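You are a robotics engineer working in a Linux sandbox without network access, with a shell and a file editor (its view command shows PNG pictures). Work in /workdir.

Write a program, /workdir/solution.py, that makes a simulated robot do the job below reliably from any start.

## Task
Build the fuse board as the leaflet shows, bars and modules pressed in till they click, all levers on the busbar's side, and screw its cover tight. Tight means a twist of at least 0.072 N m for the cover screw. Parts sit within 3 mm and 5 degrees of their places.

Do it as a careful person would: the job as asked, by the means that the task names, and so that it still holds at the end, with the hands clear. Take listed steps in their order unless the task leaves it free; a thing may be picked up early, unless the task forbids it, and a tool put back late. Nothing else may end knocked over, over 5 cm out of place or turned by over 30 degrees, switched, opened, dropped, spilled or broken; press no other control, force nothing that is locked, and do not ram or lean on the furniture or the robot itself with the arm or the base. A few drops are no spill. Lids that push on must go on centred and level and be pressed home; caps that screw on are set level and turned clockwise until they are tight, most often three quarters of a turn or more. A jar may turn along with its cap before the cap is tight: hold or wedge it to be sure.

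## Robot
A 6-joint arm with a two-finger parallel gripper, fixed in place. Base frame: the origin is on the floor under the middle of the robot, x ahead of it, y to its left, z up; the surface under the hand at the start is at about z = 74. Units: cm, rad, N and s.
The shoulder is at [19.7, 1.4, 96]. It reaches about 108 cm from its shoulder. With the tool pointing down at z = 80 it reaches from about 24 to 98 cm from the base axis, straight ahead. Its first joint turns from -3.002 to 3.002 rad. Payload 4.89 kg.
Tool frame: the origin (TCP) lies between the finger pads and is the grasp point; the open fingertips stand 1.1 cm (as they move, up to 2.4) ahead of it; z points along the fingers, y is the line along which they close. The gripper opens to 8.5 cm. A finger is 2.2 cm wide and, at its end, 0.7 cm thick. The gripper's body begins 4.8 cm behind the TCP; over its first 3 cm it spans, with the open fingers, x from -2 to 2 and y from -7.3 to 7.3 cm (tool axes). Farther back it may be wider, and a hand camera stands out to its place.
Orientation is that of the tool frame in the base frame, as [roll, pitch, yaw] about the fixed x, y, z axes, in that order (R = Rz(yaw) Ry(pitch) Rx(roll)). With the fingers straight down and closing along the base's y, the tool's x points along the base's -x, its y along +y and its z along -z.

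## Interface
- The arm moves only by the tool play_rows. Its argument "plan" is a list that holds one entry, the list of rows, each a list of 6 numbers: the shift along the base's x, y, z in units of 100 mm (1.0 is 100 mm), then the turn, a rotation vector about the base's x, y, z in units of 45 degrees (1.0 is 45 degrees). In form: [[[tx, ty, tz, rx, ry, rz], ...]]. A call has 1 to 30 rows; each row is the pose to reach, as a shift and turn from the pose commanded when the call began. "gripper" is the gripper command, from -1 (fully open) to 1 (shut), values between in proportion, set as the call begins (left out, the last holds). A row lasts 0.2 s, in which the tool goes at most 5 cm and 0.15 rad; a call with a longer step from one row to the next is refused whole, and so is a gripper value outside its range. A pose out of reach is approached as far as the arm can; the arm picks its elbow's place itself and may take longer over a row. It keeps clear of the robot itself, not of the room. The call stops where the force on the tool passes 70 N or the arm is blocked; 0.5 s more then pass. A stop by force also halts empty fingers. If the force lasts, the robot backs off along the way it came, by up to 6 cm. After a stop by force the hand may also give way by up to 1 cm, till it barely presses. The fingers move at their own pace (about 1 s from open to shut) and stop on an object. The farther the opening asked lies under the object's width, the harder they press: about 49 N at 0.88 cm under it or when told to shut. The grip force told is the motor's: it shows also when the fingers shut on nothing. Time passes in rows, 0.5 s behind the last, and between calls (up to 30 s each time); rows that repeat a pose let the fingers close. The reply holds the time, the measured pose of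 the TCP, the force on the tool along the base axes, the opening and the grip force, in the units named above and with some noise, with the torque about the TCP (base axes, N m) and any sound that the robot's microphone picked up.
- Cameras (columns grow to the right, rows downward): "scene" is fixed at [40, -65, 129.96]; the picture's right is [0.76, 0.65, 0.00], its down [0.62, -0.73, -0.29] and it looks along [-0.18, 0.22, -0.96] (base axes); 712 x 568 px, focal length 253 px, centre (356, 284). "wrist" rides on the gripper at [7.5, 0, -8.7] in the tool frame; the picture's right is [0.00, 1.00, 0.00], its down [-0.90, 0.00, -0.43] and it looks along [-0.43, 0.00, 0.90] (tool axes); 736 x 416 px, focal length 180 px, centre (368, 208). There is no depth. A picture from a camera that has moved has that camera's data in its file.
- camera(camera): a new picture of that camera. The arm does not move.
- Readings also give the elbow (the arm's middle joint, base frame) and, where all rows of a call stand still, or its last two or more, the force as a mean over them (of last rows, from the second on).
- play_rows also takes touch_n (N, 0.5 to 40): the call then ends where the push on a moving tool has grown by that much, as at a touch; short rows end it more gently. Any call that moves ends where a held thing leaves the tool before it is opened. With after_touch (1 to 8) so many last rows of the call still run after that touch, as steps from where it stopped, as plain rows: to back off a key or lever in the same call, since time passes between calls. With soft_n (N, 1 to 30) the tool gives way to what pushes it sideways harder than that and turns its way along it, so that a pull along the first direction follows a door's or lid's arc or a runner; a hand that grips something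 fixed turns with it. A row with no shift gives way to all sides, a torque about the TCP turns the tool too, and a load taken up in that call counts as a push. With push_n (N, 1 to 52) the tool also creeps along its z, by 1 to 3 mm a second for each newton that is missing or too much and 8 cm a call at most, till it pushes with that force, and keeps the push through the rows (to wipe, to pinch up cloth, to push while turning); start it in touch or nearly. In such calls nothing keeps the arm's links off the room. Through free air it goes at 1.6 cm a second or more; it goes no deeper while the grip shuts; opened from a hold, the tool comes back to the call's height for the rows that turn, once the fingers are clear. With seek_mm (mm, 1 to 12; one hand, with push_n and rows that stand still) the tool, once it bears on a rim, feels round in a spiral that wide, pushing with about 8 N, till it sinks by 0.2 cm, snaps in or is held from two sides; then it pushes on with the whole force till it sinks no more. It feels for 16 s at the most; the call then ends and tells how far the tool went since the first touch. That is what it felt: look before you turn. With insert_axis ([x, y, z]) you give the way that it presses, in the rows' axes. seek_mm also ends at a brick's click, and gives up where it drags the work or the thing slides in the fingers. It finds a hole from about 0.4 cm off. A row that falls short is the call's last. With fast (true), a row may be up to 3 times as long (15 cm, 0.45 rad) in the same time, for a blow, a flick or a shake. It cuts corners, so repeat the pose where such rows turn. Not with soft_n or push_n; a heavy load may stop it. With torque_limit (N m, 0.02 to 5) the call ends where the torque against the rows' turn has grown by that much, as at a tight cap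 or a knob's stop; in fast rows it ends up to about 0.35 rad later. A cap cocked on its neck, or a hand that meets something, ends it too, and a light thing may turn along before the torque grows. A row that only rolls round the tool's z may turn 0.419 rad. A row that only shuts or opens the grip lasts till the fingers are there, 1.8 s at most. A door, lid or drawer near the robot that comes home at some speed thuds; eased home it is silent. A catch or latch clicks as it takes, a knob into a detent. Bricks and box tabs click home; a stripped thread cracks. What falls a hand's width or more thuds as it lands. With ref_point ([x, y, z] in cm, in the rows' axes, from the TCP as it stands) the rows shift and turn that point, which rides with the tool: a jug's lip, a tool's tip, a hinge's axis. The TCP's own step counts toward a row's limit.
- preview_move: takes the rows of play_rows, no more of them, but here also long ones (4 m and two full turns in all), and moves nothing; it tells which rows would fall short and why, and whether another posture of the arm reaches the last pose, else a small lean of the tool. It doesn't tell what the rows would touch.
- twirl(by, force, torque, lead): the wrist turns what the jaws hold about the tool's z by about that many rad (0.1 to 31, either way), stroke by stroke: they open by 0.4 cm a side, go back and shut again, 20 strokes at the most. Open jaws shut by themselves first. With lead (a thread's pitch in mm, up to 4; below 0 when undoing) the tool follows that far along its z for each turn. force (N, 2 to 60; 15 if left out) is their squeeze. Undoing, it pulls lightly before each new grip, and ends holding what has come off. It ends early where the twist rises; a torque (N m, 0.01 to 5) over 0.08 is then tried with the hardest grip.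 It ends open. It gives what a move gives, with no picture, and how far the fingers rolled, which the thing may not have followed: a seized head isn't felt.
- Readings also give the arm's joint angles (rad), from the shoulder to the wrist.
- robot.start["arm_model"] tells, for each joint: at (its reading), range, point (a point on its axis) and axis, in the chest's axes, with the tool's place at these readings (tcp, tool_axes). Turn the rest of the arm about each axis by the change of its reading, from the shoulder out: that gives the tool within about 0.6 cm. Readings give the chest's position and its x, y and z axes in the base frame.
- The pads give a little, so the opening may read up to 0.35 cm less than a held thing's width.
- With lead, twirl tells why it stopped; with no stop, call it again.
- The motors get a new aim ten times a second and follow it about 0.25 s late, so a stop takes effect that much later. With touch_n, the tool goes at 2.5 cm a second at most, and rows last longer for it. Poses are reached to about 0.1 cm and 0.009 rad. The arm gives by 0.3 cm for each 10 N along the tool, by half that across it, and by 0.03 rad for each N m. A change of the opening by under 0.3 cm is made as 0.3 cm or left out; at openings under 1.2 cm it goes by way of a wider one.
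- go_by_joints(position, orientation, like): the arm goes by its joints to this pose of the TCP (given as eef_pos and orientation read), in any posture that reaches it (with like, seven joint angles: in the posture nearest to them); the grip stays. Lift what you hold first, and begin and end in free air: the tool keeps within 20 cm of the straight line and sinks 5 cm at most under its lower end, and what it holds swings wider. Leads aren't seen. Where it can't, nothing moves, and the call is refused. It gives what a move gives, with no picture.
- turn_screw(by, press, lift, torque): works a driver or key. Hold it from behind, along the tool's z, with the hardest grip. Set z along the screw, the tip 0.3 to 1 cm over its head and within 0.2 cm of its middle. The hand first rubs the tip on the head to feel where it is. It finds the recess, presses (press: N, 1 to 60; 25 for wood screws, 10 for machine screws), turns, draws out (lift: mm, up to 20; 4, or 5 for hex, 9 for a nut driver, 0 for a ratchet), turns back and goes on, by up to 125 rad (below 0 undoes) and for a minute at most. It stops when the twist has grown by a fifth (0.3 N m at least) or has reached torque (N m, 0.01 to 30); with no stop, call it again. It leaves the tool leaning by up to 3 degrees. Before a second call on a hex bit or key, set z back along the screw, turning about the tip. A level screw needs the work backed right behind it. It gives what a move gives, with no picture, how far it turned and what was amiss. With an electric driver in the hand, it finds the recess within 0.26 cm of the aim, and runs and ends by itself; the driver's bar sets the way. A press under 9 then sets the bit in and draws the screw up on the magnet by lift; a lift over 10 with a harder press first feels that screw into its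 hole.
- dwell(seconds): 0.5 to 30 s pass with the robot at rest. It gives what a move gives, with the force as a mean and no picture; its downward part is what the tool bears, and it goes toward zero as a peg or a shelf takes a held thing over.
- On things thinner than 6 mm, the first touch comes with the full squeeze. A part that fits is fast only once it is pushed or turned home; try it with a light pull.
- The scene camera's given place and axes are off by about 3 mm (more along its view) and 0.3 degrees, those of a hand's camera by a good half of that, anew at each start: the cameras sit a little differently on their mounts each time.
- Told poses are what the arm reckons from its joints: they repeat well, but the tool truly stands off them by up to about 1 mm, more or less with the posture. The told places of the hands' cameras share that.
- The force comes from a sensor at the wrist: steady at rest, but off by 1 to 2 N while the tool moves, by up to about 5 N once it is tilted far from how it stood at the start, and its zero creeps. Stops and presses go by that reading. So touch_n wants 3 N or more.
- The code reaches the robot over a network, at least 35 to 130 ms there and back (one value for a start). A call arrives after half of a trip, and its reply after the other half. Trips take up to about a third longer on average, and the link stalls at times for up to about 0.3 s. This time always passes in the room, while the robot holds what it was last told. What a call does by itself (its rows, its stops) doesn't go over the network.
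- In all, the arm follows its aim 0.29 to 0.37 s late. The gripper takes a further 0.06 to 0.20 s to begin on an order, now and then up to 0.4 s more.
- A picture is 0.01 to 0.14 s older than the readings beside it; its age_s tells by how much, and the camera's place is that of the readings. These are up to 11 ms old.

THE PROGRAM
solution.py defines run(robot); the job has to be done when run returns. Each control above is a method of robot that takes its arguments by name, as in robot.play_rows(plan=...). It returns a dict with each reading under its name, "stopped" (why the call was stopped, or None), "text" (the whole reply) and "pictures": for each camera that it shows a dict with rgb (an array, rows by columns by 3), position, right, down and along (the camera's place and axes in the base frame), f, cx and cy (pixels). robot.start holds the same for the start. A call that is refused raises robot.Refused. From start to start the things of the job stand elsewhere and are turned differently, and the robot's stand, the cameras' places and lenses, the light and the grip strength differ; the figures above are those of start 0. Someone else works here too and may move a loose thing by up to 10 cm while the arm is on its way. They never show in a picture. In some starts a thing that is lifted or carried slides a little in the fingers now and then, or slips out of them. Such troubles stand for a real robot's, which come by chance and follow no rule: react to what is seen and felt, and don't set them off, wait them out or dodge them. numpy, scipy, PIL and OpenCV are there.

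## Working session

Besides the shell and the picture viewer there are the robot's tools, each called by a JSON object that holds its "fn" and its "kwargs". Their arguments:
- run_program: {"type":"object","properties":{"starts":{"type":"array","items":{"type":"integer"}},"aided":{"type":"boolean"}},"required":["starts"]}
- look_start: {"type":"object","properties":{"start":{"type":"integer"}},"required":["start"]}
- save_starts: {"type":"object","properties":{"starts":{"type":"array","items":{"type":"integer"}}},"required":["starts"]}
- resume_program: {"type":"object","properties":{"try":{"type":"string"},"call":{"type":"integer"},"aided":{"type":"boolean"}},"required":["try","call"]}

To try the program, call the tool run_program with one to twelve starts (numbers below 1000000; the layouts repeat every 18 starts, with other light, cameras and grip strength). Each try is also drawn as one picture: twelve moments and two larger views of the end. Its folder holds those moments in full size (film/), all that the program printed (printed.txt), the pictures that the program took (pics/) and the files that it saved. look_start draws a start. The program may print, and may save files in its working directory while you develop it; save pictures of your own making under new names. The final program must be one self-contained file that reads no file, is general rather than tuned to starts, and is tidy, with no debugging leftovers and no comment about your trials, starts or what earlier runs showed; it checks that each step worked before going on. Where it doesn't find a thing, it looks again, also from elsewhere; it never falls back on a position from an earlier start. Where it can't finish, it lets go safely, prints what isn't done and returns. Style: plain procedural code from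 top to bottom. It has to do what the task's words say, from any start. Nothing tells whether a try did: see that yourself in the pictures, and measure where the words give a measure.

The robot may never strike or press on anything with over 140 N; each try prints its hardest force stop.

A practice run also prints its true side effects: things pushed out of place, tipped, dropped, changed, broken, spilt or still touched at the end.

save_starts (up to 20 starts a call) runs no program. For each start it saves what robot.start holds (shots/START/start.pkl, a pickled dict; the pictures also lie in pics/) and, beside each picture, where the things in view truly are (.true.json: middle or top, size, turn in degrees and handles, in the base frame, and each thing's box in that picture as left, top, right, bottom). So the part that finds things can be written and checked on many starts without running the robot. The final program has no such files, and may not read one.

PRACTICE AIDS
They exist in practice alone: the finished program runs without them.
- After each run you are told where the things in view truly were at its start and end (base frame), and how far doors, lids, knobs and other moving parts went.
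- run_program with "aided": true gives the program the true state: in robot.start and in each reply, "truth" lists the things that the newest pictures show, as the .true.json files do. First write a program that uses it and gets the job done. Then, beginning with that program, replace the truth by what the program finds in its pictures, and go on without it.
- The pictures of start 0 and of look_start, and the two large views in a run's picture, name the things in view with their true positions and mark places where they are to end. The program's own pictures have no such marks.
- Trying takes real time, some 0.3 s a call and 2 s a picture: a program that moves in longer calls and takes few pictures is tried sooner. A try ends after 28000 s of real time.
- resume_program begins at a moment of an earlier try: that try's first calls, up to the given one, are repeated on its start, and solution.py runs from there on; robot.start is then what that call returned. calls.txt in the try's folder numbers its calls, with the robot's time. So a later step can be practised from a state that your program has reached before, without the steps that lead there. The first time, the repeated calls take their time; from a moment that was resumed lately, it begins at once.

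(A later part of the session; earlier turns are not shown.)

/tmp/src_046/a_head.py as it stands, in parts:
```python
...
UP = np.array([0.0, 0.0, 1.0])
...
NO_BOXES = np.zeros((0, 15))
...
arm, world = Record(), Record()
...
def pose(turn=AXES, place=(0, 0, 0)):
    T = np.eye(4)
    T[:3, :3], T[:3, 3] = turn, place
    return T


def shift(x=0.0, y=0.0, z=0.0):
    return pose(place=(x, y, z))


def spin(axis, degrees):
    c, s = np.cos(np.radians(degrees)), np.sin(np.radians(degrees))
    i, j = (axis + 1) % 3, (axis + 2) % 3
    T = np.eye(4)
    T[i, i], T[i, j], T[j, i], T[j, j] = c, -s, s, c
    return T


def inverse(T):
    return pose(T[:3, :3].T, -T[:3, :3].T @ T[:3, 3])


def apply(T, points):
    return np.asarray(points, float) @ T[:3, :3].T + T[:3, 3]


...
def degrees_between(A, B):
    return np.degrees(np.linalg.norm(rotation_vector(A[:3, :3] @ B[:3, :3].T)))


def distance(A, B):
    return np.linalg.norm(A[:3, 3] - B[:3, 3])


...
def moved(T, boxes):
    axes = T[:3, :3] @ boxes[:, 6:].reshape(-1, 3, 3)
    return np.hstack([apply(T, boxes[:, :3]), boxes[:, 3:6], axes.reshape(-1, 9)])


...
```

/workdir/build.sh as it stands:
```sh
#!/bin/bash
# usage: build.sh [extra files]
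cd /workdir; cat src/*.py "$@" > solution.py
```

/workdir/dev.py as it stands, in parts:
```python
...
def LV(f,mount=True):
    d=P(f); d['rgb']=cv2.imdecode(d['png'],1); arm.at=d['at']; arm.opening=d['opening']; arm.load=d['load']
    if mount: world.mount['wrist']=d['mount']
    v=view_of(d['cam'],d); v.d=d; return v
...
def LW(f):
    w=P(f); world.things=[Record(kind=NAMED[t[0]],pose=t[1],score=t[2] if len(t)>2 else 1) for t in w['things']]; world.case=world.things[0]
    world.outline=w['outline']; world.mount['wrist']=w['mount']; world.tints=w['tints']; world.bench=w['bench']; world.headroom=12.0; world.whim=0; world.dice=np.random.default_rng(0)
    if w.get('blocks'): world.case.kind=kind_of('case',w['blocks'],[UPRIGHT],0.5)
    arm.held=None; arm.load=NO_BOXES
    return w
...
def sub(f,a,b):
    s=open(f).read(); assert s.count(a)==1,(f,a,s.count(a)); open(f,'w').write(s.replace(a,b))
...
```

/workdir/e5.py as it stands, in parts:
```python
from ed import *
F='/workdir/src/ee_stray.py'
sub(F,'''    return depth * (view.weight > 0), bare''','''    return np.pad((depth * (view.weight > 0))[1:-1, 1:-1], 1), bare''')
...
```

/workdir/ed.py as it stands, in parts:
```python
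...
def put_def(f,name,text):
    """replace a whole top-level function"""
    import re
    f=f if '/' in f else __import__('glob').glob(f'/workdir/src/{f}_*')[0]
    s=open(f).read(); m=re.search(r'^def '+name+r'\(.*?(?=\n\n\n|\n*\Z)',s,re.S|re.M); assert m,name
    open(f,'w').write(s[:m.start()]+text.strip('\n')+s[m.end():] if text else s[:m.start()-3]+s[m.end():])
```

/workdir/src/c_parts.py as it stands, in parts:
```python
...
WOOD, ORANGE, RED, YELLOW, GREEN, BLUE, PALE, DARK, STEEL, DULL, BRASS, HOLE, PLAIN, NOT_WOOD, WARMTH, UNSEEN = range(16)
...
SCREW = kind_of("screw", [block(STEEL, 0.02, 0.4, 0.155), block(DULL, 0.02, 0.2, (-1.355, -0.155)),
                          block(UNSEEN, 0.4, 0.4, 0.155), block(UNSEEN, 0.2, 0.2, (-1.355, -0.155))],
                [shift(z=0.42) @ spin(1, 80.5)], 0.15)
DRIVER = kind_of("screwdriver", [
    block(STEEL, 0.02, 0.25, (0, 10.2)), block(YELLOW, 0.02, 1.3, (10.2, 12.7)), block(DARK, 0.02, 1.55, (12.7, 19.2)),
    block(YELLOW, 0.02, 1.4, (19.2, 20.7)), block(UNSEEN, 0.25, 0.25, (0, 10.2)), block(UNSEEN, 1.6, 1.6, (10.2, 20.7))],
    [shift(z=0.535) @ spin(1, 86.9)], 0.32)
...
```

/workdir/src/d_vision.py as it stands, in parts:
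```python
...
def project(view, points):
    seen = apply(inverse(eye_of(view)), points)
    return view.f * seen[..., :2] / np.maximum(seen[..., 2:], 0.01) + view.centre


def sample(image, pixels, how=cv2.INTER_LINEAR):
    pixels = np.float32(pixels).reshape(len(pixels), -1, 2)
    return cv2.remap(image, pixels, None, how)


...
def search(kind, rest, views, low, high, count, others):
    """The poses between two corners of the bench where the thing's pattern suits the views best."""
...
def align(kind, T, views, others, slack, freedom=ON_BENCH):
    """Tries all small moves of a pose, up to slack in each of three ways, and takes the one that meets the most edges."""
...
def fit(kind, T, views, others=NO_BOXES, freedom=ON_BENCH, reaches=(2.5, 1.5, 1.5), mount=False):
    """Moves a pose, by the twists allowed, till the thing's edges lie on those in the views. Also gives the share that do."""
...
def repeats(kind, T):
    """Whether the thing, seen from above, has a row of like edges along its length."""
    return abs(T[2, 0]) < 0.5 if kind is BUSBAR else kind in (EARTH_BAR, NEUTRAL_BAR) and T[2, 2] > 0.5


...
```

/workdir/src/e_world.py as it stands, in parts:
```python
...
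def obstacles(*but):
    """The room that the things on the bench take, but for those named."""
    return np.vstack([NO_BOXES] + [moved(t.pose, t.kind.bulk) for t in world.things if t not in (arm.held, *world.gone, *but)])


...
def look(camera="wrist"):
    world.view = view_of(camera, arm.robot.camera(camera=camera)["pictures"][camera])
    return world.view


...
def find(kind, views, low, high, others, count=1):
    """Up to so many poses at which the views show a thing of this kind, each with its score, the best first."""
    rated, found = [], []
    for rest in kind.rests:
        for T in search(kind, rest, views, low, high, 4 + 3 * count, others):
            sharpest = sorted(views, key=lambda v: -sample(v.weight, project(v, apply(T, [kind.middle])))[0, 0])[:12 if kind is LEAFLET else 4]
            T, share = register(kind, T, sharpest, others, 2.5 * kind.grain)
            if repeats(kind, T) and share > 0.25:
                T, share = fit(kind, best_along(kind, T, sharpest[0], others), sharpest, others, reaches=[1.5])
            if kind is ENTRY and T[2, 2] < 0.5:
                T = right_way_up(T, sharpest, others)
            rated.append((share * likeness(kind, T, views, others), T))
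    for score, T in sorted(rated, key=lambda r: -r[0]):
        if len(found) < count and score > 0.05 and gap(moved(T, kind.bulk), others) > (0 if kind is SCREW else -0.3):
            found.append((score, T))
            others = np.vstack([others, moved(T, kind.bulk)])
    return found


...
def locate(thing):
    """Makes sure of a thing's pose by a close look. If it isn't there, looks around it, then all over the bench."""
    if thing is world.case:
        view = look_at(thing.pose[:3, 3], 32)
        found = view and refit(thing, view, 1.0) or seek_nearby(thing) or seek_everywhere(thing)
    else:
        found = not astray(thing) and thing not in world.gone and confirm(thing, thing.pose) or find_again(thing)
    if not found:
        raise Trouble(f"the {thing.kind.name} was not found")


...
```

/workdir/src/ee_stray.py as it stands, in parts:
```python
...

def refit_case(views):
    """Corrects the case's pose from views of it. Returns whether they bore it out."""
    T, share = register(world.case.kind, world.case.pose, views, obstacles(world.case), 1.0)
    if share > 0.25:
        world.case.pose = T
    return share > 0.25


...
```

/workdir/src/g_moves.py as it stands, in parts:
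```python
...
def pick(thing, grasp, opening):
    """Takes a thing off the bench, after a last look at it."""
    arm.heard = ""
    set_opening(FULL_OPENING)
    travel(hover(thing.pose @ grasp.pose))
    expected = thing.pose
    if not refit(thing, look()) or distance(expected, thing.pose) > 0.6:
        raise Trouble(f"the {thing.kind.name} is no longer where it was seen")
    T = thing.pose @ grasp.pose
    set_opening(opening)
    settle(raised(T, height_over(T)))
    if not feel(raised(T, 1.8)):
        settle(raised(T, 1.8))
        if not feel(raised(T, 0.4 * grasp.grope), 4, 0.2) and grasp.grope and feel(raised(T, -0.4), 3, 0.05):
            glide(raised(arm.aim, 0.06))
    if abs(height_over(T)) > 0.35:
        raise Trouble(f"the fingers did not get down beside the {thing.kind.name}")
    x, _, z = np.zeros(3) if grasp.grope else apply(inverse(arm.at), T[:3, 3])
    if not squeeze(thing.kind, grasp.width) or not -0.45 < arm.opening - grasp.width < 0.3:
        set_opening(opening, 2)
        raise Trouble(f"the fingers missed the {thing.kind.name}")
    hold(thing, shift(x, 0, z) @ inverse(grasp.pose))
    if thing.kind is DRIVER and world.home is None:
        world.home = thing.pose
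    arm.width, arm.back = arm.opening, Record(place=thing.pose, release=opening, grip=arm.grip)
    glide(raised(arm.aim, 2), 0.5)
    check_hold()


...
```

```bash
cd /workdir && python - <<'E'
from ed import *
W='/workdir/src/e_world.py'; S='/workdir/src/ee_stray.py'
put_def('d','register','''
def register(kind, starts, views, others, slack):
    """The best fit within about slack of any of these poses, and the share of its edges that the views bear out."""
    return max((fit(kind, S, views, others) for T in starts for S in (T, align(kind, T, views, others, slack))), key=lambda f: f[1])
''')
put_def('d','best_of','')
sub(W,"register(kind, T, sharpest,","register(kind, [T], sharpest,")
put_def(W,'refit','''
def refit(thing, view):
    """Corrects a thing's pose from one view. Returns whether it is still where it was thought to be.
    Long, thin things keep their place lengthwise."""
    kind, known = thing.kind, thing.pose
    if kind is SCREW:
        return sample(view.shades[STEEL], project(view, apply(known, np.outer([-1.1, -0.8, -0.5, -0.2, 0], UP)))).mean() > 100
    T, share = register(kind, [known], [view], np.vstack([obstacles(thing), moved(arm.at, arm.load)]), 0.5)
    if share > 0.36:
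        thing.pose = T @ shift(*(inverse(T) @ known)[:3, 3] * (repeats(kind, T), False, kind is DRIVER))
    return share > 0.36 and distance(known, thing.pose) < 0.6


def refit_case(views):
    """Corrects the case's pose from views of it. Returns whether they bore it out.
    Many of its edges would still fit after a push, so it is also sought anew by its colours."""
    case, others = world.case, obstacles(world.case)
    found = find(case.kind, views, case.pose[:2, 3] - 12, case.pose[:2, 3] + 12, NO_BOXES)
    T, share = register(case.kind, [case.pose] + [T for _, T in found], views, others, 1.0)
    if share > 0.3:
        case.pose = T
    return share > 0.3
''')
put_def(S,'refit_case','')
sub(W,"found = view and refit(thing, view, 1.0) or","found = view and refit_case([view]) or")
sub('g','''    expected = thing.pose
    if not refit(thing, look()) or distance(expected, thing.pose) > 0.6:''','''    if not refit(thing, look()):''')
E
grep -n "register(" src/*.py | cut -c1-120
grep -h "refit case" runs/04[3-6]_*/log.txt | sed 's/.*moved \[//; s/\].*//' | awk '{d=sqrt($1*$1+$2*$2); if(d>0.25) print d}' | sort -n | tr '\n' ' '
cat > t89.py <<'E'
from dev import *
import re
from multiprocessing import Pool
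def one(a):
    dr,k=a; st=sorted(glob.glob(dr+'/state_*'))
    if k>=len(st): return dr[-3:],k,''
    LW(st[k]); c=int(st[k][-8:-4]); out=''
    L=[l for l in open(dr+'/log.txt') if int(l.split()[0])>c and 'album' in l]
    if not L: return dr[-3:],k,''
    m=int(re.search(r'view (\d+)',L[0])[1]); K=world.case.kind
    vs=[LV(f'{dr}/view_{i:03d}.pkl') for i in range(m-3,m+1)]; T0,s0=fit(K,world.case.pose,vs)
    for v,(x,y,a) in ((vs,(-3,2,10)),(vs[:1],(1.8,0,0))):
        world.case.pose=T0@shift(x,y)@spin(2,a); t0=time.process_time(); r=refit_case(v); out+='o' if distance(world.case.pose,T0)<0.25 and degrees_between(world.case.pose,T0)<1 else 'X' if r else '.'
        if v is vs: out+=f'({time.process_time()-t0:.0f}s)'
    return dr[-3:],k,out
with Pool(2) as p:
    print(*p.map(one,[(dr,k) for n,dr in enumerate(sorted(glob.glob('runs/046_start*'))) for k in range(n%3,17,3)]))
E
time OMP_NUM_THREADS=1 python t89.py | sed "s/'//g"
```

```text
src/d_vision.py:280:def register(kind, starts, views, others, slack):
src/e_world.py:95:            T, share = register(kind, [T], sharpest, others, 2.5 * kind.grain)
src/e_world.py:168:    T, share = register(kind, [known], [view], np.vstack([obstacles(thing), moved(arm.at, arm.load)])
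src/e_world.py:179:    T, share = register(case.kind, [case.pose] + [T for _, T in found], views, others, 1.0)
0.380132 1.20416 1.40602 (120, 0, o(1s)o) (120, 3, o(1s)o) (120, 6, o(2s)o) (120, 9, o(2s)o) (120, 12, o(2s)o) (120, 15, o(2s)o) (121, 1, o(1s)o) (121, 4, o(2s)o) (121, 7, o(2s)o) (121, 10, o(2s)o) (121, 13, o(2s)o) (121, 16, o(2s)o) (122, 2, o(1s)o) (122, 5, o(2s)o) (122, 8, o(2s)o) (122, 11, o(2s)o) (122, 14, o(2s)o) (123, 0, o(1s)o) (123, 3, o(1s)o) (123, 6, o(2s)o) (123, 9, o(2s)o) (123, 12, o(2s)o) (123, 15, o(2s)o) (124, 1, o(1s)o) (124, 4, o(1s)o) (124, 7, o(2s)o) (124, 10, o(2s)o) (124, 13, o(2s)o) (124, 16, o(2s)o) (125, 2, o(1s)o) (125, 5, o(2s)o) (125, 8, o(2s)o) (125, 11, o(2s)o) (125, 14, o(2s)o) (127, 0, o(1s)o) (127, 3, o(2s)o) (127, 6, o(2s)o) (127, 9, o(2s)o) (127, 12, o(3s)o) (127, 15, o(2s)o) (129, 1, o(1s)o) (129, 4, o(2s)o) (129, 7, o(2s)X) (129, 10, o(2s)o) (129, 13, o(2s)o) (129, 16, o(2s)o) (131, 2, o(1s)o) (131, 5, o(2s)o) (131, 8, o(2s)o) (131, 11, o(2s)o) (131, 14, o(2s)o) (133, 0, o(1s)o) (133, 3, o(2s)o) (133, 6, o(2s)o) (133, 9, o(2s)o) (133, 12, o(2s)o) (133, 15, o(2s)o)
real	1m33.368s
user	2m34.902s
sys	0m10.274s
```

```bash
cd /workdir && ./build.sh exp/trace.py && python -m pyflakes solution.py 2>/dev/null | grep -v redefinition | head; python -c "import ast;ast.parse(open('solution.py').read())"; cp -r src /tmp/src_048
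```

```text
(no output)
```

{"fn": "run_program", "kwargs": {"starts": [126,128,130,132,134,135,136,140,143,147], "aided": true}}

```text
start 126: the program ran to its end; ended at 3217 s after 1343 calls; force stops 0; side effects: none; picture: runs/048_start126/film.png
truly, at the start (base frame, cm): fuse board case middle [63.1, -48.6, 77.7], turned 126.0 degrees; cable entry middle [54.0, -28.2, 75.7], turned -23.0 degrees; cable entry middle [68.0, -10.4, 75.7], turned 38.0 degrees; fuse board cover middle [85.8, -29.3, 75.3], turned -132.0 degrees; earth bar middle [20.3, -69.7, 74.6], turned 73.0 degrees; neutral bar middle [14.8, -64.8, 74.6], turned 38.0 degrees; busbar middle [45.0, -35.2, 75.3], turned -138.0 degrees; main switch middle [32.8, -51.9, 75.8], turned 105.0 degrees; earth leakage switch middle [32.7, -86.7, 75.8], turned -102.0 degrees; orange lever breaker middle [30.7, -67.8, 77.9], turned -133.0 degrees; orange lever breaker middle [42.9, -59.6, 77.9], turned -122.0 degrees; blue lever breaker middle [52.2, -62.1, 77.9], turned -132.0 degrees; blue lever breaker middle [44.4, -71.5, 77.9], turned -148.0 degrees; green lever breaker middle [48.7, -84.2, 77.9], turned -166.0 degrees; green lever breaker middle [37.9, -63.3, 77.9], turned -145.0 degrees; blanking module middle [65.5, -23.0, 74.9], turned 29.0 degrees
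truly, at the end (base frame, cm): fuse board case middle [62.6, -48.7, 77.7], turned 125.0 degrees; fuse board cover middle [62.6, -48.8, 81.9], turned 125.0 degrees; main switch middle [57.9, -42.1, 80.4], turned 126.0 degrees; earth leakage switch middle [60.0, -45.1, 80.4], turned 125.0 degrees; orange lever breaker middle [62.6, -48.7, 80.4], turned 126.0 degrees; yellow screwdriver middle [82.2, -11.5, 75.5], turned -130.0 degrees; screw holder middle [77.8, -6.4, 74.6], turned -135.0 degrees
Trouble: the neutral bar slipped out of the fingers.
Trouble: the orange lever breaker slipped out of the fingers.
Trouble: the blue lever breaker did not go into its place.
Trouble: the fingers missed the screw.
The fuse board is built, its cover is screwed tight, and the screwdriver is back in its place.

start 128: the program ran to its end; ended at 3739 s after 1491 calls; force stops 0; side effects: none; picture: runs/048_start128/film.png
truly, at the start (base frame, cm): fuse board case middle [63.9, -38.5, 77.7], turned -133.0 degrees; cable entry middle [34.4, -46.6, 75.7], turned 12.0 degrees; cable entry middle [51.2, -20.2, 75.7], turned 1.0 degrees; fuse board cover middle [96.1, -17.0, 75.3], turned 54.0 degrees; earth bar middle [17.2, -58.2, 74.6], turned 129.0 degrees; neutral bar middle [30.1, -58.3, 74.6], turned -112.0 degrees; busbar middle [51.2, -27.1, 75.3], turned -130.0 degrees; main switch middle [46.1, -52.7, 75.8], turned 174.0 degrees; earth leakage switch middle [56.2, -74.1, 75.8], turned 39.0 degrees; orange lever breaker middle [25.5, -63.8, 77.9], turned -139.0 degrees; orange lever breaker middle [54.6, -60.5, 77.9], turned -102.0 degrees; blue lever breaker middle [38.3, -54.4, 77.9], turned -137.0 degrees; blue lever breaker middle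 [37.8, -75.2, 77.9], turned -103.0 degrees; green lever breaker middle [44.1, -65.6, 77.9], turned -137.0 degrees; green lever breaker middle [40.1, -68.3, 77.9], turned -131.0 degrees; blanking module middle [63.8, -16.1, 74.9], turned -166.0 degrees
truly, at the end (base frame, cm): fuse board case middle [63.9, -38.6, 77.7], turned -133.0 degrees; cable entry middle [67.2, -49.7, 79.7], turned -133.0 degrees; fuse board cover middle [64.0, -38.6, 81.9], turned -133.0 degrees; main switch middle [58.4, -44.5, 80.4], turned -133.0 degrees; earth leakage switch middle [60.9, -41.9, 80.4], turned -133.0 degrees; orange lever breaker middle [62.7, -39.9, 80.4], turned -133.0 degrees; orange lever breaker middle [63.9, -38.6, 80.4], turned -133.0 degrees; blue lever breaker middle [65.1, -37.3, 80.4], turned -133.0 degrees; blue lever breaker middle [66.3, -35.9, 80.4], turned -133.0 degrees; green lever breaker middle [67.6, -34.6, 80.4], turned -132.0 degrees; green lever breaker middle [68.8, -33.3, 80.4], turned -133.0 degrees; blanking module middle [70.0, -32.0, 80.0], turned 47.0 degrees; fuse board leaflet middle [84.7, -60.0, 87.3], turned -120.0 degrees
Trouble: the neutral bar is no longer where it was seen.
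Trouble: the neutral bar is no longer where it was seen.
Trouble: the earth bar slipped out of the fingers.
Trouble: the blue lever breaker slipped out of the fingers.
Trouble: the screw slipped out of the fingers.
Trouble: the screw slipped out of the fingers.
Trouble: the screwdriver slipped out of the fingers.
Trouble: the fingers missed the screwdriver.
Trouble: the fingers missed the screwdriver.
Trouble: the fingers missed the screwdriver.
Trouble: the fingers missed the screwdriver.
Trouble: the fingers missed the screwdriver.
Trouble: the fingers did not get down beside the screwdriver.
Not done: tightening the screws, putting the screwdriver back.

start 130: the program ran to its end; ended at 4269 s after 1906 calls; force stops 0; side effects: none; picture: runs/048_start130/film.png
truly, at the start (base frame, cm): fuse board case middle [65.4, -38.3, 77.7], turned -134.0 degrees; cable entry middle [45.1, -35.2, 75.7], turned -117.0 degrees; cable entry middle [52.3, -23.3, 75.7], turned 178.0 degrees; fuse board cover middle [91.9, -19.6, 75.3], turned -138.0 degrees; earth bar middle [19.9, -64.3, 74.6], turned 5.0 degrees; neutral bar middle [55.7, -77.4, 74.6], turned -55.0 degrees; busbar middle [33.8, -48.7, 74.6], turned -159.0 degrees; main switch middle [52.5, -53.6, 77.9], turned 52.0 degrees; earth leakage switch middle [58.4, -67.5, 75.8], turned -57.0 degrees; orange lever breaker middle [29.8, -67.5, 77.9], turned -132.0 degrees; orange lever breaker middle [48.0, -58.6, 77.9], turned -134.0 degrees; blue lever breaker middle [41.2, -58.2, 77.9], turned -132.0 degrees; blue lever breaker middle [36.8, -76.9, 77.9], turned -101.0 degrees; green lever breaker middle [45.3, -67.8, 77.9], turned -140.0 degrees; green lever breaker middle [34.3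, -63.4, 77.9], turned -131.0 degrees; blanking module middle [58.2, -17.7, 74.9], turned -130.0 degrees
truly, at the end (base frame, cm): fuse board case middle [65.4, -38.4, 77.7], turned -134.0 degrees; fuse board cover middle [65.3, -38.4, 81.9], turned -133.0 degrees; main switch middle [59.8, -44.3, 80.4], turned -133.0 degrees; earth leakage switch middle [62.3, -41.7, 80.4], turned -133.0 degrees; orange lever breaker middle [64.1, -39.7, 80.4], turned -133.0 degrees; orange lever breaker middle [65.4, -38.4, 80.4], turned -133.0 degrees; blue lever breaker middle [66.6, -37.1, 80.4], turned -133.0 degrees; blue lever breaker middle [67.9, -35.8, 80.4], turned -133.0 degrees; green lever breaker middle [70.3, -33.2, 80.4], turned -134.0 degrees; green lever breaker middle [69.1, -34.5, 80.4], turned -133.0 degrees; blanking module middle [71.6, -31.9, 80.0], turned 47.0 degrees; cover screw middle [57.3, -46.9, 81.4], turned -91.0 degrees; yellow screwdriver middle [38.4, -51.3, 75.2], turned 58.0 degrees
Trouble: the busbar slipped out of the fingers.
Trouble: the busbar slipped out of the fingers.
Trouble: the fingers missed the neutral bar.
Trouble: the neutral bar slipped out of the fingers.
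Trouble: the earth leakage switch slipped out of the fingers.
Trouble: the blue lever breaker slipped out of the fingers.
Trouble: the fingers missed the screw.
Trouble: the fingers missed the screw.
Trouble: the screwdriver is no longer where it was seen.
Trouble: the screwdriver's tip was not seen.
Trouble: the screwdriver slipped out of the fingers.
Trouble: the screwdriver is no longer where it was seen.
Trouble: the screwdriver's tip was not seen.
Trouble: the screwdriver is no longer where it was seen.
Trouble: the case is no longer where it was seen.
Not done: tightening the screws, putting the screwdriver back.

start 132: the program ran to its end; ended at 3101 s after 1222 calls; force stops 0; side effects: none; picture: runs/048_start132/film.png
truly, at the start (base frame, cm): fuse board case middle [55.9, -52.0, 77.7], turned -141.0 degrees; cable entry middle [50.8, -30.0, 75.7], turned 73.0 degrees; cable entry middle [60.7, -28.5, 75.7], turned 101.0 degrees; fuse board cover middle [88.1, -27.5, 75.3], turned 157.0 degrees; earth bar middle [29.2, -51.9, 74.6], turned -15.0 degrees; neutral bar middle [16.6, -67.0, 74.6], turned 179.0 degrees; busbar middle [40.3, -42.2, 74.6], turned -118.0 degrees; main switch middle [34.4, -60.6, 77.9], turned -133.0 degrees; earth leakage switch middle [17.3, -86.0, 75.8], turned 4.0 degrees; orange lever breaker middle [20.7, -58.5, 77.9], turned -162.0 degrees; orange lever breaker middle [47.2, -70.3, 77.9], turned -131.0 degrees; blue lever breaker middle [29.7, -65.2, 77.9], turned -126.0 degrees; blue lever breaker middle [40.9, -79.0, 77.9], turned -136.0 degrees; green lever breaker middle [39.5, -88.7, 77.9], turned -140.0 degrees; green lever breaker middle [27.6, -78.6, 77.9], turned -126.0 degrees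; blanking module middle [55.3, -19.7, 74.9], turned 117.0 degrees
truly, at the end (base frame, cm): fuse board case middle [56.0, -52.1, 77.7], turned -141.0 degrees; fuse board cover middle [55.9, -52.0, 81.9], turned -141.0 degrees; main switch middle [49.6, -57.1, 80.4], turned -141.0 degrees; earth leakage switch middle [52.4, -54.9, 80.4], turned -141.0 degrees; orange lever breaker middle [54.5, -53.2, 80.4], turned -141.0 degrees; orange lever breaker middle [56.0, -52.1, 80.4], turned -141.0 degrees; blue lever breaker middle [57.4, -50.9, 80.4], turned -141.0 degrees; blue lever breaker middle [58.8, -49.8, 80.4], turned -141.0 degrees; green lever breaker middle [61.6, -47.6, 80.4], turned -141.0 degrees; green lever breaker middle [60.2, -48.7, 80.4], turned -141.0 degrees; blanking module middle [63.0, -46.4, 80.0], turned 39.0 degrees; cover screw middle [65.1, -44.8, 81.3], turned 33.0 degrees; yellow screwdriver middle [73.3, -13.1, 75.5], turned -139.0 degrees; screw holder middle [67.2, -9.9, 74.6], turned -135.0 degrees
The fuse board is built, its cover is screwed tight, and the screwdriver is back in its place.

start 134: the program ran to its end; ended at 3497 s after 1422 calls; force stops 0; side effects: none; picture: runs/048_start134/film.png
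truly, at the start (base frame, cm): fuse board case middle [57.7, -45.4, 77.7], turned -138.0 degrees; cable entry middle [65.3, -19.1, 75.7], turned -123.0 degrees; cable entry middle [69.1, -9.2, 75.7], turned -122.0 degrees; fuse board cover middle [95.1, -20.3, 75.3], turned 125.0 degrees; earth bar middle [21.2, -56.7, 74.6], turned -76.0 degrees; neutral bar middle [36.5, -39.9, 74.6], turned 137.0 degrees; busbar middle [46.7, -34.0, 75.3], turned -124.0 degrees; main switch middle [29.5, -49.5, 75.8], turned -110.0 degrees; earth leakage switch middle [19.7, -71.0, 75.8], turned -130.0 degrees; orange lever breaker middle [28.0, -67.4, 77.9], turned -153.0 degrees; orange lever breaker middle [42.3, -57.2, 77.9], turned -132.0 degrees; blue lever breaker middle [41.5, -66.1, 77.9], turned -135.0 degrees; blue lever breaker middle [43.2, -83.7, 77.9], turned -131.0 degrees; green lever breaker middle [41.9, -74.5, 77.9], turned -157.0 degrees; green lever breaker middle [30.8, -63.1, 77.9], turned -135.0 degrees; blanking module middle [81.5, -32.2, 74.9], turned -31.0 degrees
truly, at the end (base frame, cm): fuse board case middle [57.6, -45.5, 77.7], turned -138.0 degrees; fuse board cover middle [57.5, -45.5, 81.9], turned -138.0 degrees; main switch middle [51.6, -51.0, 80.4], turned -138.0 degrees; earth leakage switch middle [54.2, -48.5, 80.4], turned -138.0 degrees; orange lever breaker middle [57.6, -45.5, 80.4], turned -138.0 degrees; orange lever breaker middle [56.2, -46.7, 80.4], turned -138.0 degrees; blue lever breaker middle [58.9, -44.3, 80.4], turned -138.0 degrees; blue lever breaker middle [60.2, -43.1, 80.4], turned -138.0 degrees; green lever breaker middle [62.9, -40.7, 80.4], turned -138.0 degrees; green lever breaker middle [61.6, -41.9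, 80.4], turned -138.0 degrees; blanking module middle [64.2, -39.4, 80.0], turned -138.0 degrees; yellow screwdriver middle [76.8, -9.4, 75.5], turned -130.0 degrees; screw holder middle [74.2, -2.8, 74.6], turned -135.0 degrees
Trouble: the green lever breaker slipped out of the fingers.
Trouble: the screw slipped out of the fingers.
Trouble: there is no way to take the screw.
Trouble: there is no way to take the screw.
Trouble: the screw slipped out of the fingers.
Trouble: the screwdriver's tip was not seen.
The fuse board is built, its cover is screwed tight, and the screwdriver is back in its place.

start 135: the program ran to its end; ended at 3102 s after 1275 calls; force stops 0; side effects: none; picture: runs/048_start135/film.png
truly, at the start (base frame, cm): fuse board case middle [63.3, -44.6, 77.7], turned -138.0 degrees; cable entry middle [60.2, -26.4, 75.7], turned -112.0 degrees; cable entry middle [52.8, -23.8, 75.7], turned 43.0 degrees; fuse board cover middle [85.0, -21.8, 75.3], turned -129.0 degrees; earth bar middle [28.8, -47.6, 74.6], turned -24.0 degrees; neutral bar middle [40.1, -93.4, 74.6], turned 98.0 degrees; busbar middle [42.0, -38.0, 74.6], turned 86.0 degrees; main switch middle [14.9, -68.1, 75.8], turned 15.0 degrees; earth leakage switch middle [20.0, -55.0, 75.8], turned 124.0 degrees; orange lever breaker middle [29.3, -65.6, 77.9], turned -135.0 degrees; orange lever breaker middle [50.4, -61.0, 77.9], turned -139.0 degrees; blue lever breaker middle [35.3, -57.3, 77.9], turned -120.0 degrees; blue lever breaker middle [28.2, -70.9, 77.9], turned -129.0 degrees; green lever breaker middle [38.6, -73.1, 77.9], turned -114.0 degrees; green lever breaker middle [32.4, -61.8, 77.9], turned -137.0 degrees; blanking module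 middle [62.9, -7.2, 74.9], turned 98.0 degrees
truly, at the end (base frame, cm): fuse board case middle [63.4, -44.7, 77.7], turned -138.0 degrees; fuse board cover middle [63.4, -44.7, 81.9], turned -138.0 degrees; main switch middle [57.4, -50.1, 80.4], turned -138.0 degrees; earth leakage switch middle [60.0, -47.7, 80.4], turned -138.0 degrees; orange lever breaker middle [62.0, -45.9, 80.4], turned -138.0 degrees; orange lever breaker middle [63.4, -44.7, 80.4], turned -138.0 degrees; blue lever breaker middle [64.7, -43.5, 80.4], turned -138.0 degrees; blue lever breaker middle [66.0, -42.2, 80.4], turned -138.0 degrees; green lever breaker middle [68.7, -39.8, 80.4], turned -138.0 degrees; green lever breaker middle [67.3, -41.0, 80.4], turned -138.0 degrees; blanking module middle [70.0, -38.6, 80.0], turned 42.0 degrees; cover screw middle [72.0, -36.8, 81.3], turned -90.0 degrees; yellow screwdriver middle [77.1, -7.5, 75.5], turned -137.0 degrees; screw holder middle [74.2, -2.8, 74.6], turned -135.0 degrees
Trouble: the fingers missed the earth bar.
Trouble: the screw slipped out of the fingers.
Trouble: the screwdriver's tip was not seen.
The fuse board is built, its cover is screwed tight, and the screwdriver is back in its place.

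start 136: the program ran to its end; ended at 2748 s after 1290 calls; force stops 0; side effects: none; picture: runs/048_start136/film.png
truly, at the start (base frame, cm): fuse board case middle [60.8, -51.4, 77.7], turned -135.0 degrees; cable entry middle [47.9, -38.5, 75.7], turned 27.0 degrees; cable entry middle [62.3, -21.9, 75.7], turned -119.0 degrees; fuse board cover middle [88.6, -28.7, 75.3], turned -149.0 degrees; earth bar middle [32.5, -57.8, 74.6], turned -44.0 degrees; neutral bar middle [17.4, -80.5, 74.6], turned 101.0 degrees; busbar middle [40.0, -37.0, 74.6], turned 46.0 degrees; main switch middle [41.9, -62.4, 77.9], turned -147.0 degrees; earth leakage switch middle [49.4, -84.5, 75.8], turned 163.0 degrees; orange lever breaker middle [27.3, -75.7, 77.9], turned -143.0 degrees; orange lever breaker middle [49.8, -70.4, 77.9], turned -125.0 degrees; blue lever breaker middle [38.0, -66.8, 77.9], turned -140.0 degrees; blue lever breaker middle [27.5, -82.0, 77.9], turned -137.0 degrees; green lever breaker middle [42.1, -86.4, 77.9], turned -130.0 degrees; green lever breaker middle [28.3, -68.9, 77.9], turned -111.0 degrees; blanking module middle [56.4, -30.9, 74.9], turned -118.0 degrees
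truly, at the end (base frame, cm): fuse board case middle [60.8, -51.4, 77.7], turned -135.0 degrees; fuse board cover middle [60.8, -51.4, 81.9], turned -135.0 degrees; main switch middle [55.1, -57.1, 80.4], turned -135.0 degrees; earth leakage switch middle [57.6, -54.6, 80.4], turned -135.0 degrees; orange lever breaker middle [59.5, -52.7, 80.4], turned -135.0 degrees; orange lever breaker middle [60.8, -51.4, 80.4], turned -135.0 degrees; blue lever breaker middle [62.1, -50.1, 80.4], turned -135.0 degrees; blue lever breaker middle [63.4, -48.8, 80.4], turned -135.0 degrees; green lever breaker middle [65.9, -46.3, 80.4], turned -135.0 degrees; green lever breaker middle [64.6, -47.6, 80.4], turned -135.0 degrees; blanking module middle [67.2, -45.0, 80.0], turned -135.0 degrees; cover screw middle [30.5, -61.6, 74.3], turned 65.0 degrees; cover screw middle [42.4, -76.9, 74.3], turned 52.0 degrees
Trouble: the fingers did not get down beside the busbar.
Trouble: the fingers missed the screw.
Trouble: the fingers missed the screw.
Trouble: the fingers missed the screw.
Trouble: the fingers missed the screw.
Trouble: the fingers missed the screw.
Trouble: the fingers missed the screw.
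Trouble: the fingers missed the screw.
Not done: fitting the screw, tightening the screws, putting the screwdriver back.

start 140: the program ran to its end; ended at 2825 s after 1301 calls; force stops 1, the hardest at 70 N; side effects: none; picture: runs/048_start140/film.png
truly, at the start (base frame, cm): fuse board case middle [65.4, -34.2, 77.7], turned 135.0 degrees; cable entry middle [35.1, -32.8, 75.7], turned 60.0 degrees; cable entry middle [61.3, -7.1, 75.7], turned -155.0 degrees; fuse board cover middle [87.6, -13.4, 75.3], turned -127.0 degrees; earth bar middle [50.0, -54.0, 74.6], turned -44.0 degrees; neutral bar middle [20.4, -68.5, 74.6], turned -151.0 degrees; busbar middle [41.8, -41.9, 74.6], turned 154.0 degrees; main switch middle [49.9, -69.5, 75.8], turned -52.0 degrees; earth leakage switch middle [28.0, -75.4, 75.8], turned -92.0 degrees; orange lever breaker middle [22.1, -48.8, 77.9], turned -114.0 degrees; orange lever breaker middle [56.8, -49.6, 77.9], turned -144.0 degrees; blue lever breaker middle [42.5, -53.3, 77.9], turned -147.0 degrees; blue lever breaker middle [43.4, -77.4, 77.9], turned -170.0 degrees; green lever breaker middle [39.1, -65.2, 77.9], turned -134.0 degrees; green lever breaker middle [32.3, -47.2, 77.9], turned -116.0 degrees; blanking module middle [55.1, -12.4, 77.5], turned -154.0 degrees
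truly, at the end (base frame, cm): fuse board case middle [65.4, -34.2, 77.7], turned 135.0 degrees; cable entry middle [54.1, -36.8, 79.7], turned 135.0 degrees; cable entry middle [62.5, -45.4, 79.7], turned 135.0 degrees; fuse board cover middle [65.3, -34.2, 81.9], turned 135.0 degrees; main switch middle [59.7, -28.4, 80.4], turned 134.0 degrees; earth leakage switch middle [62.2, -31.0, 80.4], turned 134.0 degrees; orange lever breaker middle [64.1, -32.9, 80.4], turned 135.0 degrees; orange lever breaker middle [65.4, -34.2, 80.4], turned 135.0 degrees; blue lever breaker middle [66.6, -35.4, 80.4], turned 135.0 degrees; blue lever breaker middle [67.9, -36.7, 80.4], turned 135.0 degrees; green lever breaker middle [70.4, -39.3, 80.4], turned 134.0 degrees; green lever breaker middle [69.2, -38.0, 80.4], turned 134.0 degrees; blanking module middle [71.7, -40.6, 80.0], turned 134.0 degrees; cover screw middle [33.9, -55.6, 74.3], turned -25.0 degrees
Trouble: the fingers missed the screw.
Trouble: the fingers missed the screw.
Trouble: the fingers missed the screw.
Trouble: the fingers missed the screw.
Trouble: the fingers missed the screw.
Trouble: the fingers missed the screw.
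Trouble: the fingers missed the screw.
Trouble: the fingers missed the screw.
Trouble: the fingers missed the screw.
Not done: fitting the screw, tightening the screws, putting the screwdriver back.

start 143: the program ran to its end; ended at 3653 s after 1609 calls; force stops 0; side effects: none; picture: runs/048_start143/film.png
truly, at the start (base frame, cm): fuse board case middle [46.8, -48.1, 77.7], turned -129.0 degrees; cable entry middle [32.3, -32.2, 75.7], turned -46.0 degrees; cable entry middle [56.6, -11.4, 75.7], turned 126.0 degrees; fuse board cover middle [78.1, -24.9, 75.3], turned 44.0 degrees; earth bar middle [3.5, -64.3, 74.6], turned 54.0 degrees; neutral bar middle [18.9, -90.4, 74.6], turned -31.0 degrees; busbar middle [31.9, -40.8, 74.6], turned -135.0 degrees; main switch middle [31.4, -71.2, 75.8], turned -134.0 degrees; earth leakage switch middle [13.1, -57.4, 75.8], turned -160.0 degrees; orange lever breaker middle [15.7, -76.7, 77.9], turned -146.0 degrees; orange lever breaker middle [34.0, -63.1, 77.9], turned -150.0 degrees; blue lever breaker middle [23.5, -62.8, 77.9], turned -141.0 degrees; blue lever breaker middle [21.8, -76.6, 77.9], turned -138.0 degrees; green lever breaker middle [33.7, -84.3, 77.9], turned -106.0 degrees; green lever breaker middle [24.1, -56.4, 77.9], turned -124.0 degrees; blanking module middle [51.4, -22.0, 74.9], turned -143.0 degrees
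truly, at the end (base frame, cm): fuse board case middle [47.0, -48.3, 77.7], turned -128.0 degrees; fuse board cover middle [46.9, -48.2, 81.9], turned -129.0 degrees; main switch middle [41.9, -54.6, 80.4], turned -128.0 degrees; earth leakage switch middle [44.2, -51.8, 80.4], turned -128.0 degrees; orange lever breaker middle [47.0, -48.3, 80.4], turned -128.0 degrees; orange lever breaker middle [45.8, -49.7, 80.4], turned -128.0 degrees; blue lever breaker middle [48.1, -46.9, 80.4], turned -128.0 degrees; blue lever breaker middle [49.2, -45.5, 80.4], turned -128.0 degrees; green lever breaker middle [51.4, -42.7, 80.4], turned -128.0 degrees; green lever breaker middle [50.3, -44.1, 80.4], turned -128.0 degrees; blanking module middle [52.6, -41.3, 80.0], turned -128.0 degrees; cover screw middle [54.2, -39.1, 81.3], turned 102.0 degrees; yellow screwdriver middle [67.1, -15.5, 75.5], turned -137.0 degrees; screw holder middle [63.6, -6.4, 74.6], turned -135.0 degrees
Trouble: the busbar did not go into its place.
Trouble: the busbar did not go into its place.
Trouble: the fingers missed the neutral bar.
The fuse board is built, its cover is screwed tight, and the screwdriver is back in its place.

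start 147: the program ran to its end; ended at 3216 s after 1373 calls; force stops 1, the hardest at 70 N; side effects: none; picture: runs/048_start147/film.png
truly, at the start (base frame, cm): fuse board case middle [68.4, -45.2, 77.7], turned -137.0 degrees; cable entry middle [73.1, -14.1, 75.7], turned -10.0 degrees; cable entry middle [66.3, -22.5, 75.7], turned 52.0 degrees; fuse board cover middle [98.5, -24.1, 75.3], turned -125.0 degrees; earth bar middle [34.4, -57.6, 74.6], turned 28.0 degrees; neutral bar middle [20.4, -73.9, 74.6], turned 75.0 degrees; busbar middle [45.5, -45.6, 74.6], turned -132.0 degrees; main switch middle [47.6, -55.1, 75.8], turned -127.0 degrees; earth leakage switch middle [33.7, -85.2, 75.8], turned -61.0 degrees; orange lever breaker middle [28.6, -66.5, 77.9], turned -133.0 degrees; orange lever breaker middle [71.5, -68.5, 77.9], turned -123.0 degrees; blue lever breaker middle [47.7, -74.3, 77.9], turned -155.0 degrees; blue lever breaker middle [38.8, -75.7, 77.9], turned -145.0 degrees; green lever breaker middle [65.1, -82.9, 77.9], turned -144.0 degrees; green lever breaker middle [39.0, -67.1, 77.9], turned -154.0 degrees; blanking module middle [84.0, -54.8, 74.9], turned 10.0 degrees
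truly, at the end (base frame, cm): fuse board case middle [68.5, -45.2, 77.7], turned -137.0 degrees; fuse board cover middle [68.5, -45.3, 81.9], turned -137.0 degrees; main switch middle [62.5, -50.7, 80.4], turned -137.0 degrees; earth leakage switch middle [65.2, -48.3, 80.4], turned -137.0 degrees; orange lever breaker middle [67.2, -46.4, 80.4], turned -137.0 degrees; orange lever breaker middle [68.5, -45.2, 80.4], turned -137.0 degrees; blue lever breaker middle [71.1, -42.8, 80.4], turned -137.0 degrees; blue lever breaker middle [69.8, -44.0, 80.4], turned -137.0 degrees; green lever breaker middle [73.8, -40.3, 80.4], turned -137.0 degrees; green lever breaker middle [72.5, -41.6, 80.4], turned -137.0 degrees; blanking module middle [75.1, -39.1, 80.0], turned 43.0 degrees; cover screw middle [77.1, -37.3, 81.3], turned 74.0 degrees; yellow screwdriver middle [84.5, -15.5, 75.5], turned -134.0 degrees; screw holder middle [81.3, -9.9, 74.6], turned -135.0 degrees
Trouble: the screw slipped out of the fingers.
The fuse board is built, its cover is screwed tight, and the screwdriver is back in its place.
```

```bash
cd /workdir; for r in 136 140; do echo == $r; sed 's/  */ /g' runs/048_start$r/log.txt | awk '/install DONE cover/{f=1} f' | grep -v "neighbours\| find \|album\|head_height\|recover done\|set_screw TROU\|refit case\|z 10\.\|z 9\.9" | cut -c1-170 | head -34; done
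```

```text
== 136
1015 install DONE cover t 2103 real 1851 cpu 131 mem 557
1026 confirm screw True view 178 [ 65.17 -26.73 74.42] yaw 56.0 up [-0.99 0. 0.17] 
1026 plan screw last False w 0.8 back [-0.99 -0. 0.17] open 2.4/2.4 to [ 29.57 -62.42 74.42] yaw -135.0 up [-0.99 0. 0.17] q [-1.4 0.7 1.6 2.4 1.6 0.9]
1029 refit screw True 0.43 view 179 moved [0. 0.] 0.0 
1035 touch 0.26 over aim; z 2.36 F [-0.2 0.4 1.3]
1038 pick screw w 0.88 grip 33.1
1041 grip [0.43] view 180 changed [0. 0. 0.] 0.0 
1044 touch 0.55 over aim; z 2.45 F [0. 0.3 1.5]
1049 put done
1051 confirm screw True view 181 [ 29.44 -62.42 74.42] yaw -132.0 up [-0.99 0. 0.17] 
1051 plan screw last True w 0.8 back [-0.28 -0. 0.96] open 2.4/1.4 to [ 52.41 -59.51 82.7 ] yaw -15.5 up [0. 0. 1.] q [-1.2 0.7 1.5 2.4 1.3 -0.9]
1054 refit screw True 0.43 view 182 moved [0. 0.] 0.0 
1060 touch 0.3 over aim; z 2.01 F [-1.4 -3.1 2.2]
1064 pick TROUBLE the fingers missed the screw
1079 confirm screw True view 184 [ 29.46 -61.9 74.42] yaw -156.0 up [-0.99 0. 0.17] 
1079 plan screw last True w 0.8 back [-0.28 -0. 0.96] open 2.4/1.4 to [ 52.4 -59.47 82.7 ] yaw -0.4 up [0. 0. 1.] q [-1.2 0.7 1.5 2.3 1.3 -1.2]
1082 refit screw True 0.83 view 185 moved [0. 0.] 0.0 
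1088 touch 0.29 over aim; z 2.0 F [-1.2 -3.6 1.4]
1092 pick TROUBLE the fingers missed the screw
1107 confirm screw True view 187 [ 29.74 -61.5 74.42] yaw 168.0 up [-0.99 0. 0.17] 
1107 plan screw last True w 0.8 back [-0.28 -0. 0.96] open 2.4/1.4 to [ 52.38 -59.49 82.7 ] yaw -0.4 up [0. 0. 1.] q [-1.2 0.7 1.5 2.3 1.3 -1.2]
1111 refit screw True 0.81 view 188 moved [0. 0.] 0.0 
1117 touch 0.31 over aim; z 2.02 F [-0.6 -3.5 1.6]
1121 pick TROUBLE the fingers missed the screw
1137 confirm screw True view 190 [ 29.92 -61.5 74.42] yaw 160.0 up [-0.99 0. 0.17] 
1137 plan screw last True w 0.8 back [-0.28 -0. 0.96] open 2.4/1.4 to [ 52.4 -59.51 82.7 ] yaw 14.6 up [0. 0. 1.] q [-1.2 0.7 1.4 2.2 1.3 -1.4]
1141 refit screw True 0.83 view 191 moved [0. 0.] 0.0 
1147 touch 0.3 over aim; z 2.01 F [-0.6 -3.3 1.6]
1151 pick TROUBLE the fingers missed the screw
1169 confirm screw True view 193 [ 30.36 -61.5 74.42] yaw 132.0 up [-0.99 0. 0.17] 
1169 plan screw last False w 0.8 back [-0.99 0. 0.17] open 2.4/2.4 to [ 41.4 -77. 74.42] yaw 180.0 up [-0.99 0. 0.17] q [-1.3 1.1 0.9 2. 1.6 -1.3]
1172 refit screw True 0.78 view 194 moved [0. 0.] 0.0 
1178 touch 0.26 over aim; z 2.36 F [-0.1 0. 1.4]
1181 pick screw w 0.88 grip 32.6
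== 140
 877 install DONE cover t 1808 real 1595 cpu 107 mem 484
 888 confirm screw True view 153 [69.3 -2.82 74.42] yaw -124.0 up [-0.99 0. 0.17] 
 888 plan screw last False w 0.8 back [-0.99 -0. 0.17] open 2.4/2.4 to [ 33.69 -56.53 74.42] yaw -120.0 up [-0.99 0. 0.17] q [-1.3 0.6 1.8 2.4 1.6 0.8]
 891 refit screw True 0.6 view 154 moved [0. 0.] 0.0 
 897 touch 0.29 over aim; z 2.39 F [-0.6 0.9 0.2]
 900 pick screw w 0.86 grip 37.1
 902 grip [0.6] view 155 changed [0. 0. 0.] 0.0 
 905 touch 0.6 over aim; z 2.5 F [-0.4 0.2 0.3]
 910 put done
 912 confirm screw True view 156 [ 33.62 -56.56 74.42] yaw -120.0 up [-0.99 0. 0.17] 
 912 plan screw last True w 0.8 back [-0.28 -0. 0.96] open 2.4/1.4 to [ 57.16 -25.78 82.7 ] yaw 14.2 up [0. 0. 1.] q [-0.8 0.3 2.1 2.6 1.3 -1.1]
 915 refit screw True 0.6 view 157 moved [0. 0.] 0.0 
 921 touch 0.34 over aim; z 2.05 F [-2. -0.7 1.8]
 925 pick TROUBLE the fingers missed the screw
 938 . [ 57.07 -25.8 84.2 ] F [-1.2 0.2 0.9] w 0.4 stopped in row 2: the force on the tool passed its limit at 70 N (the readings are from after the stop); the commanded 
 941 confirm screw True view 159 [ 33.4 -55.85 74.42] yaw -160.0 up [-0.99 0. 0.17] 
 941 plan screw last True w 0.8 back [-0.28 -0. 0.96] open 2.4/1.4 to [ 57.1 -25.77 82.7 ] yaw -0.7 up [0. 0. 1.] q [-0.8 0.3 2.1 2.7 1.4 -0.8]
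 944 refit screw True 0.71 view 160 moved [0. 0.] 0.0 
 950 touch 0.34 over aim; z 2.05 F [-1. -0.4 1.9]
 954 pick TROUBLE the fingers missed the screw
 969 confirm screw True view 162 [ 35.46 -55.58 74.42] yaw -64.0 up [-0.99 0. 0.17] 
 969 plan screw last True w 0.8 back [-0.33 -0. 0.94] open 2.4/1.4 to [ 57.01 -25.86 82.7 ] yaw -45.6 up [0. 0. 1.] q [-0.7 0.3 2.2 2.9 1.6 0.1]
 972 refit screw True 0.66 view 163 moved [0. 0.] 0.0 
 978 touch 0.36 over aim; z 2.15 F [-1.3 -0.3 1.6]
 981 pick screw w 0.86 grip 43.1
 983 grip [] view 164 changed [0. 0. 0.] 0.0 
 987 tap 0.16 at [1.168e+01 1.000e-02 8.870e+00] F [-0.7 0.8 0.6]
 990 tap -0.29 at [11.67 -0.16 8.42] F [-0.8 0.6 0.1]
 990 seat screw h -0.29 off [-0.03 -0.14]
1004 set_screw DONE screw t 2107 real 1848 cpu 113 mem 505
1015 confirm screw True view 169 [76.47 12.25 74.42] yaw 120.0 up [-0.99 0. 0.17] 
1015 plan screw last False w 0.8 back [-0.99 -0. 0.17] open 2.4/2.4 to [ 33.69 -56.53 74.42] yaw -120.0 up [-0.99 0. 0.17] q [-1.3 0.6 1.8 2.4 1.6 0.8]
1018 refit screw True 0.21 view 170 moved [0. 0.] 0.0 
1024 touch 0.3 over aim; z 2.4 F [-1.3 0.6 1.2]
```

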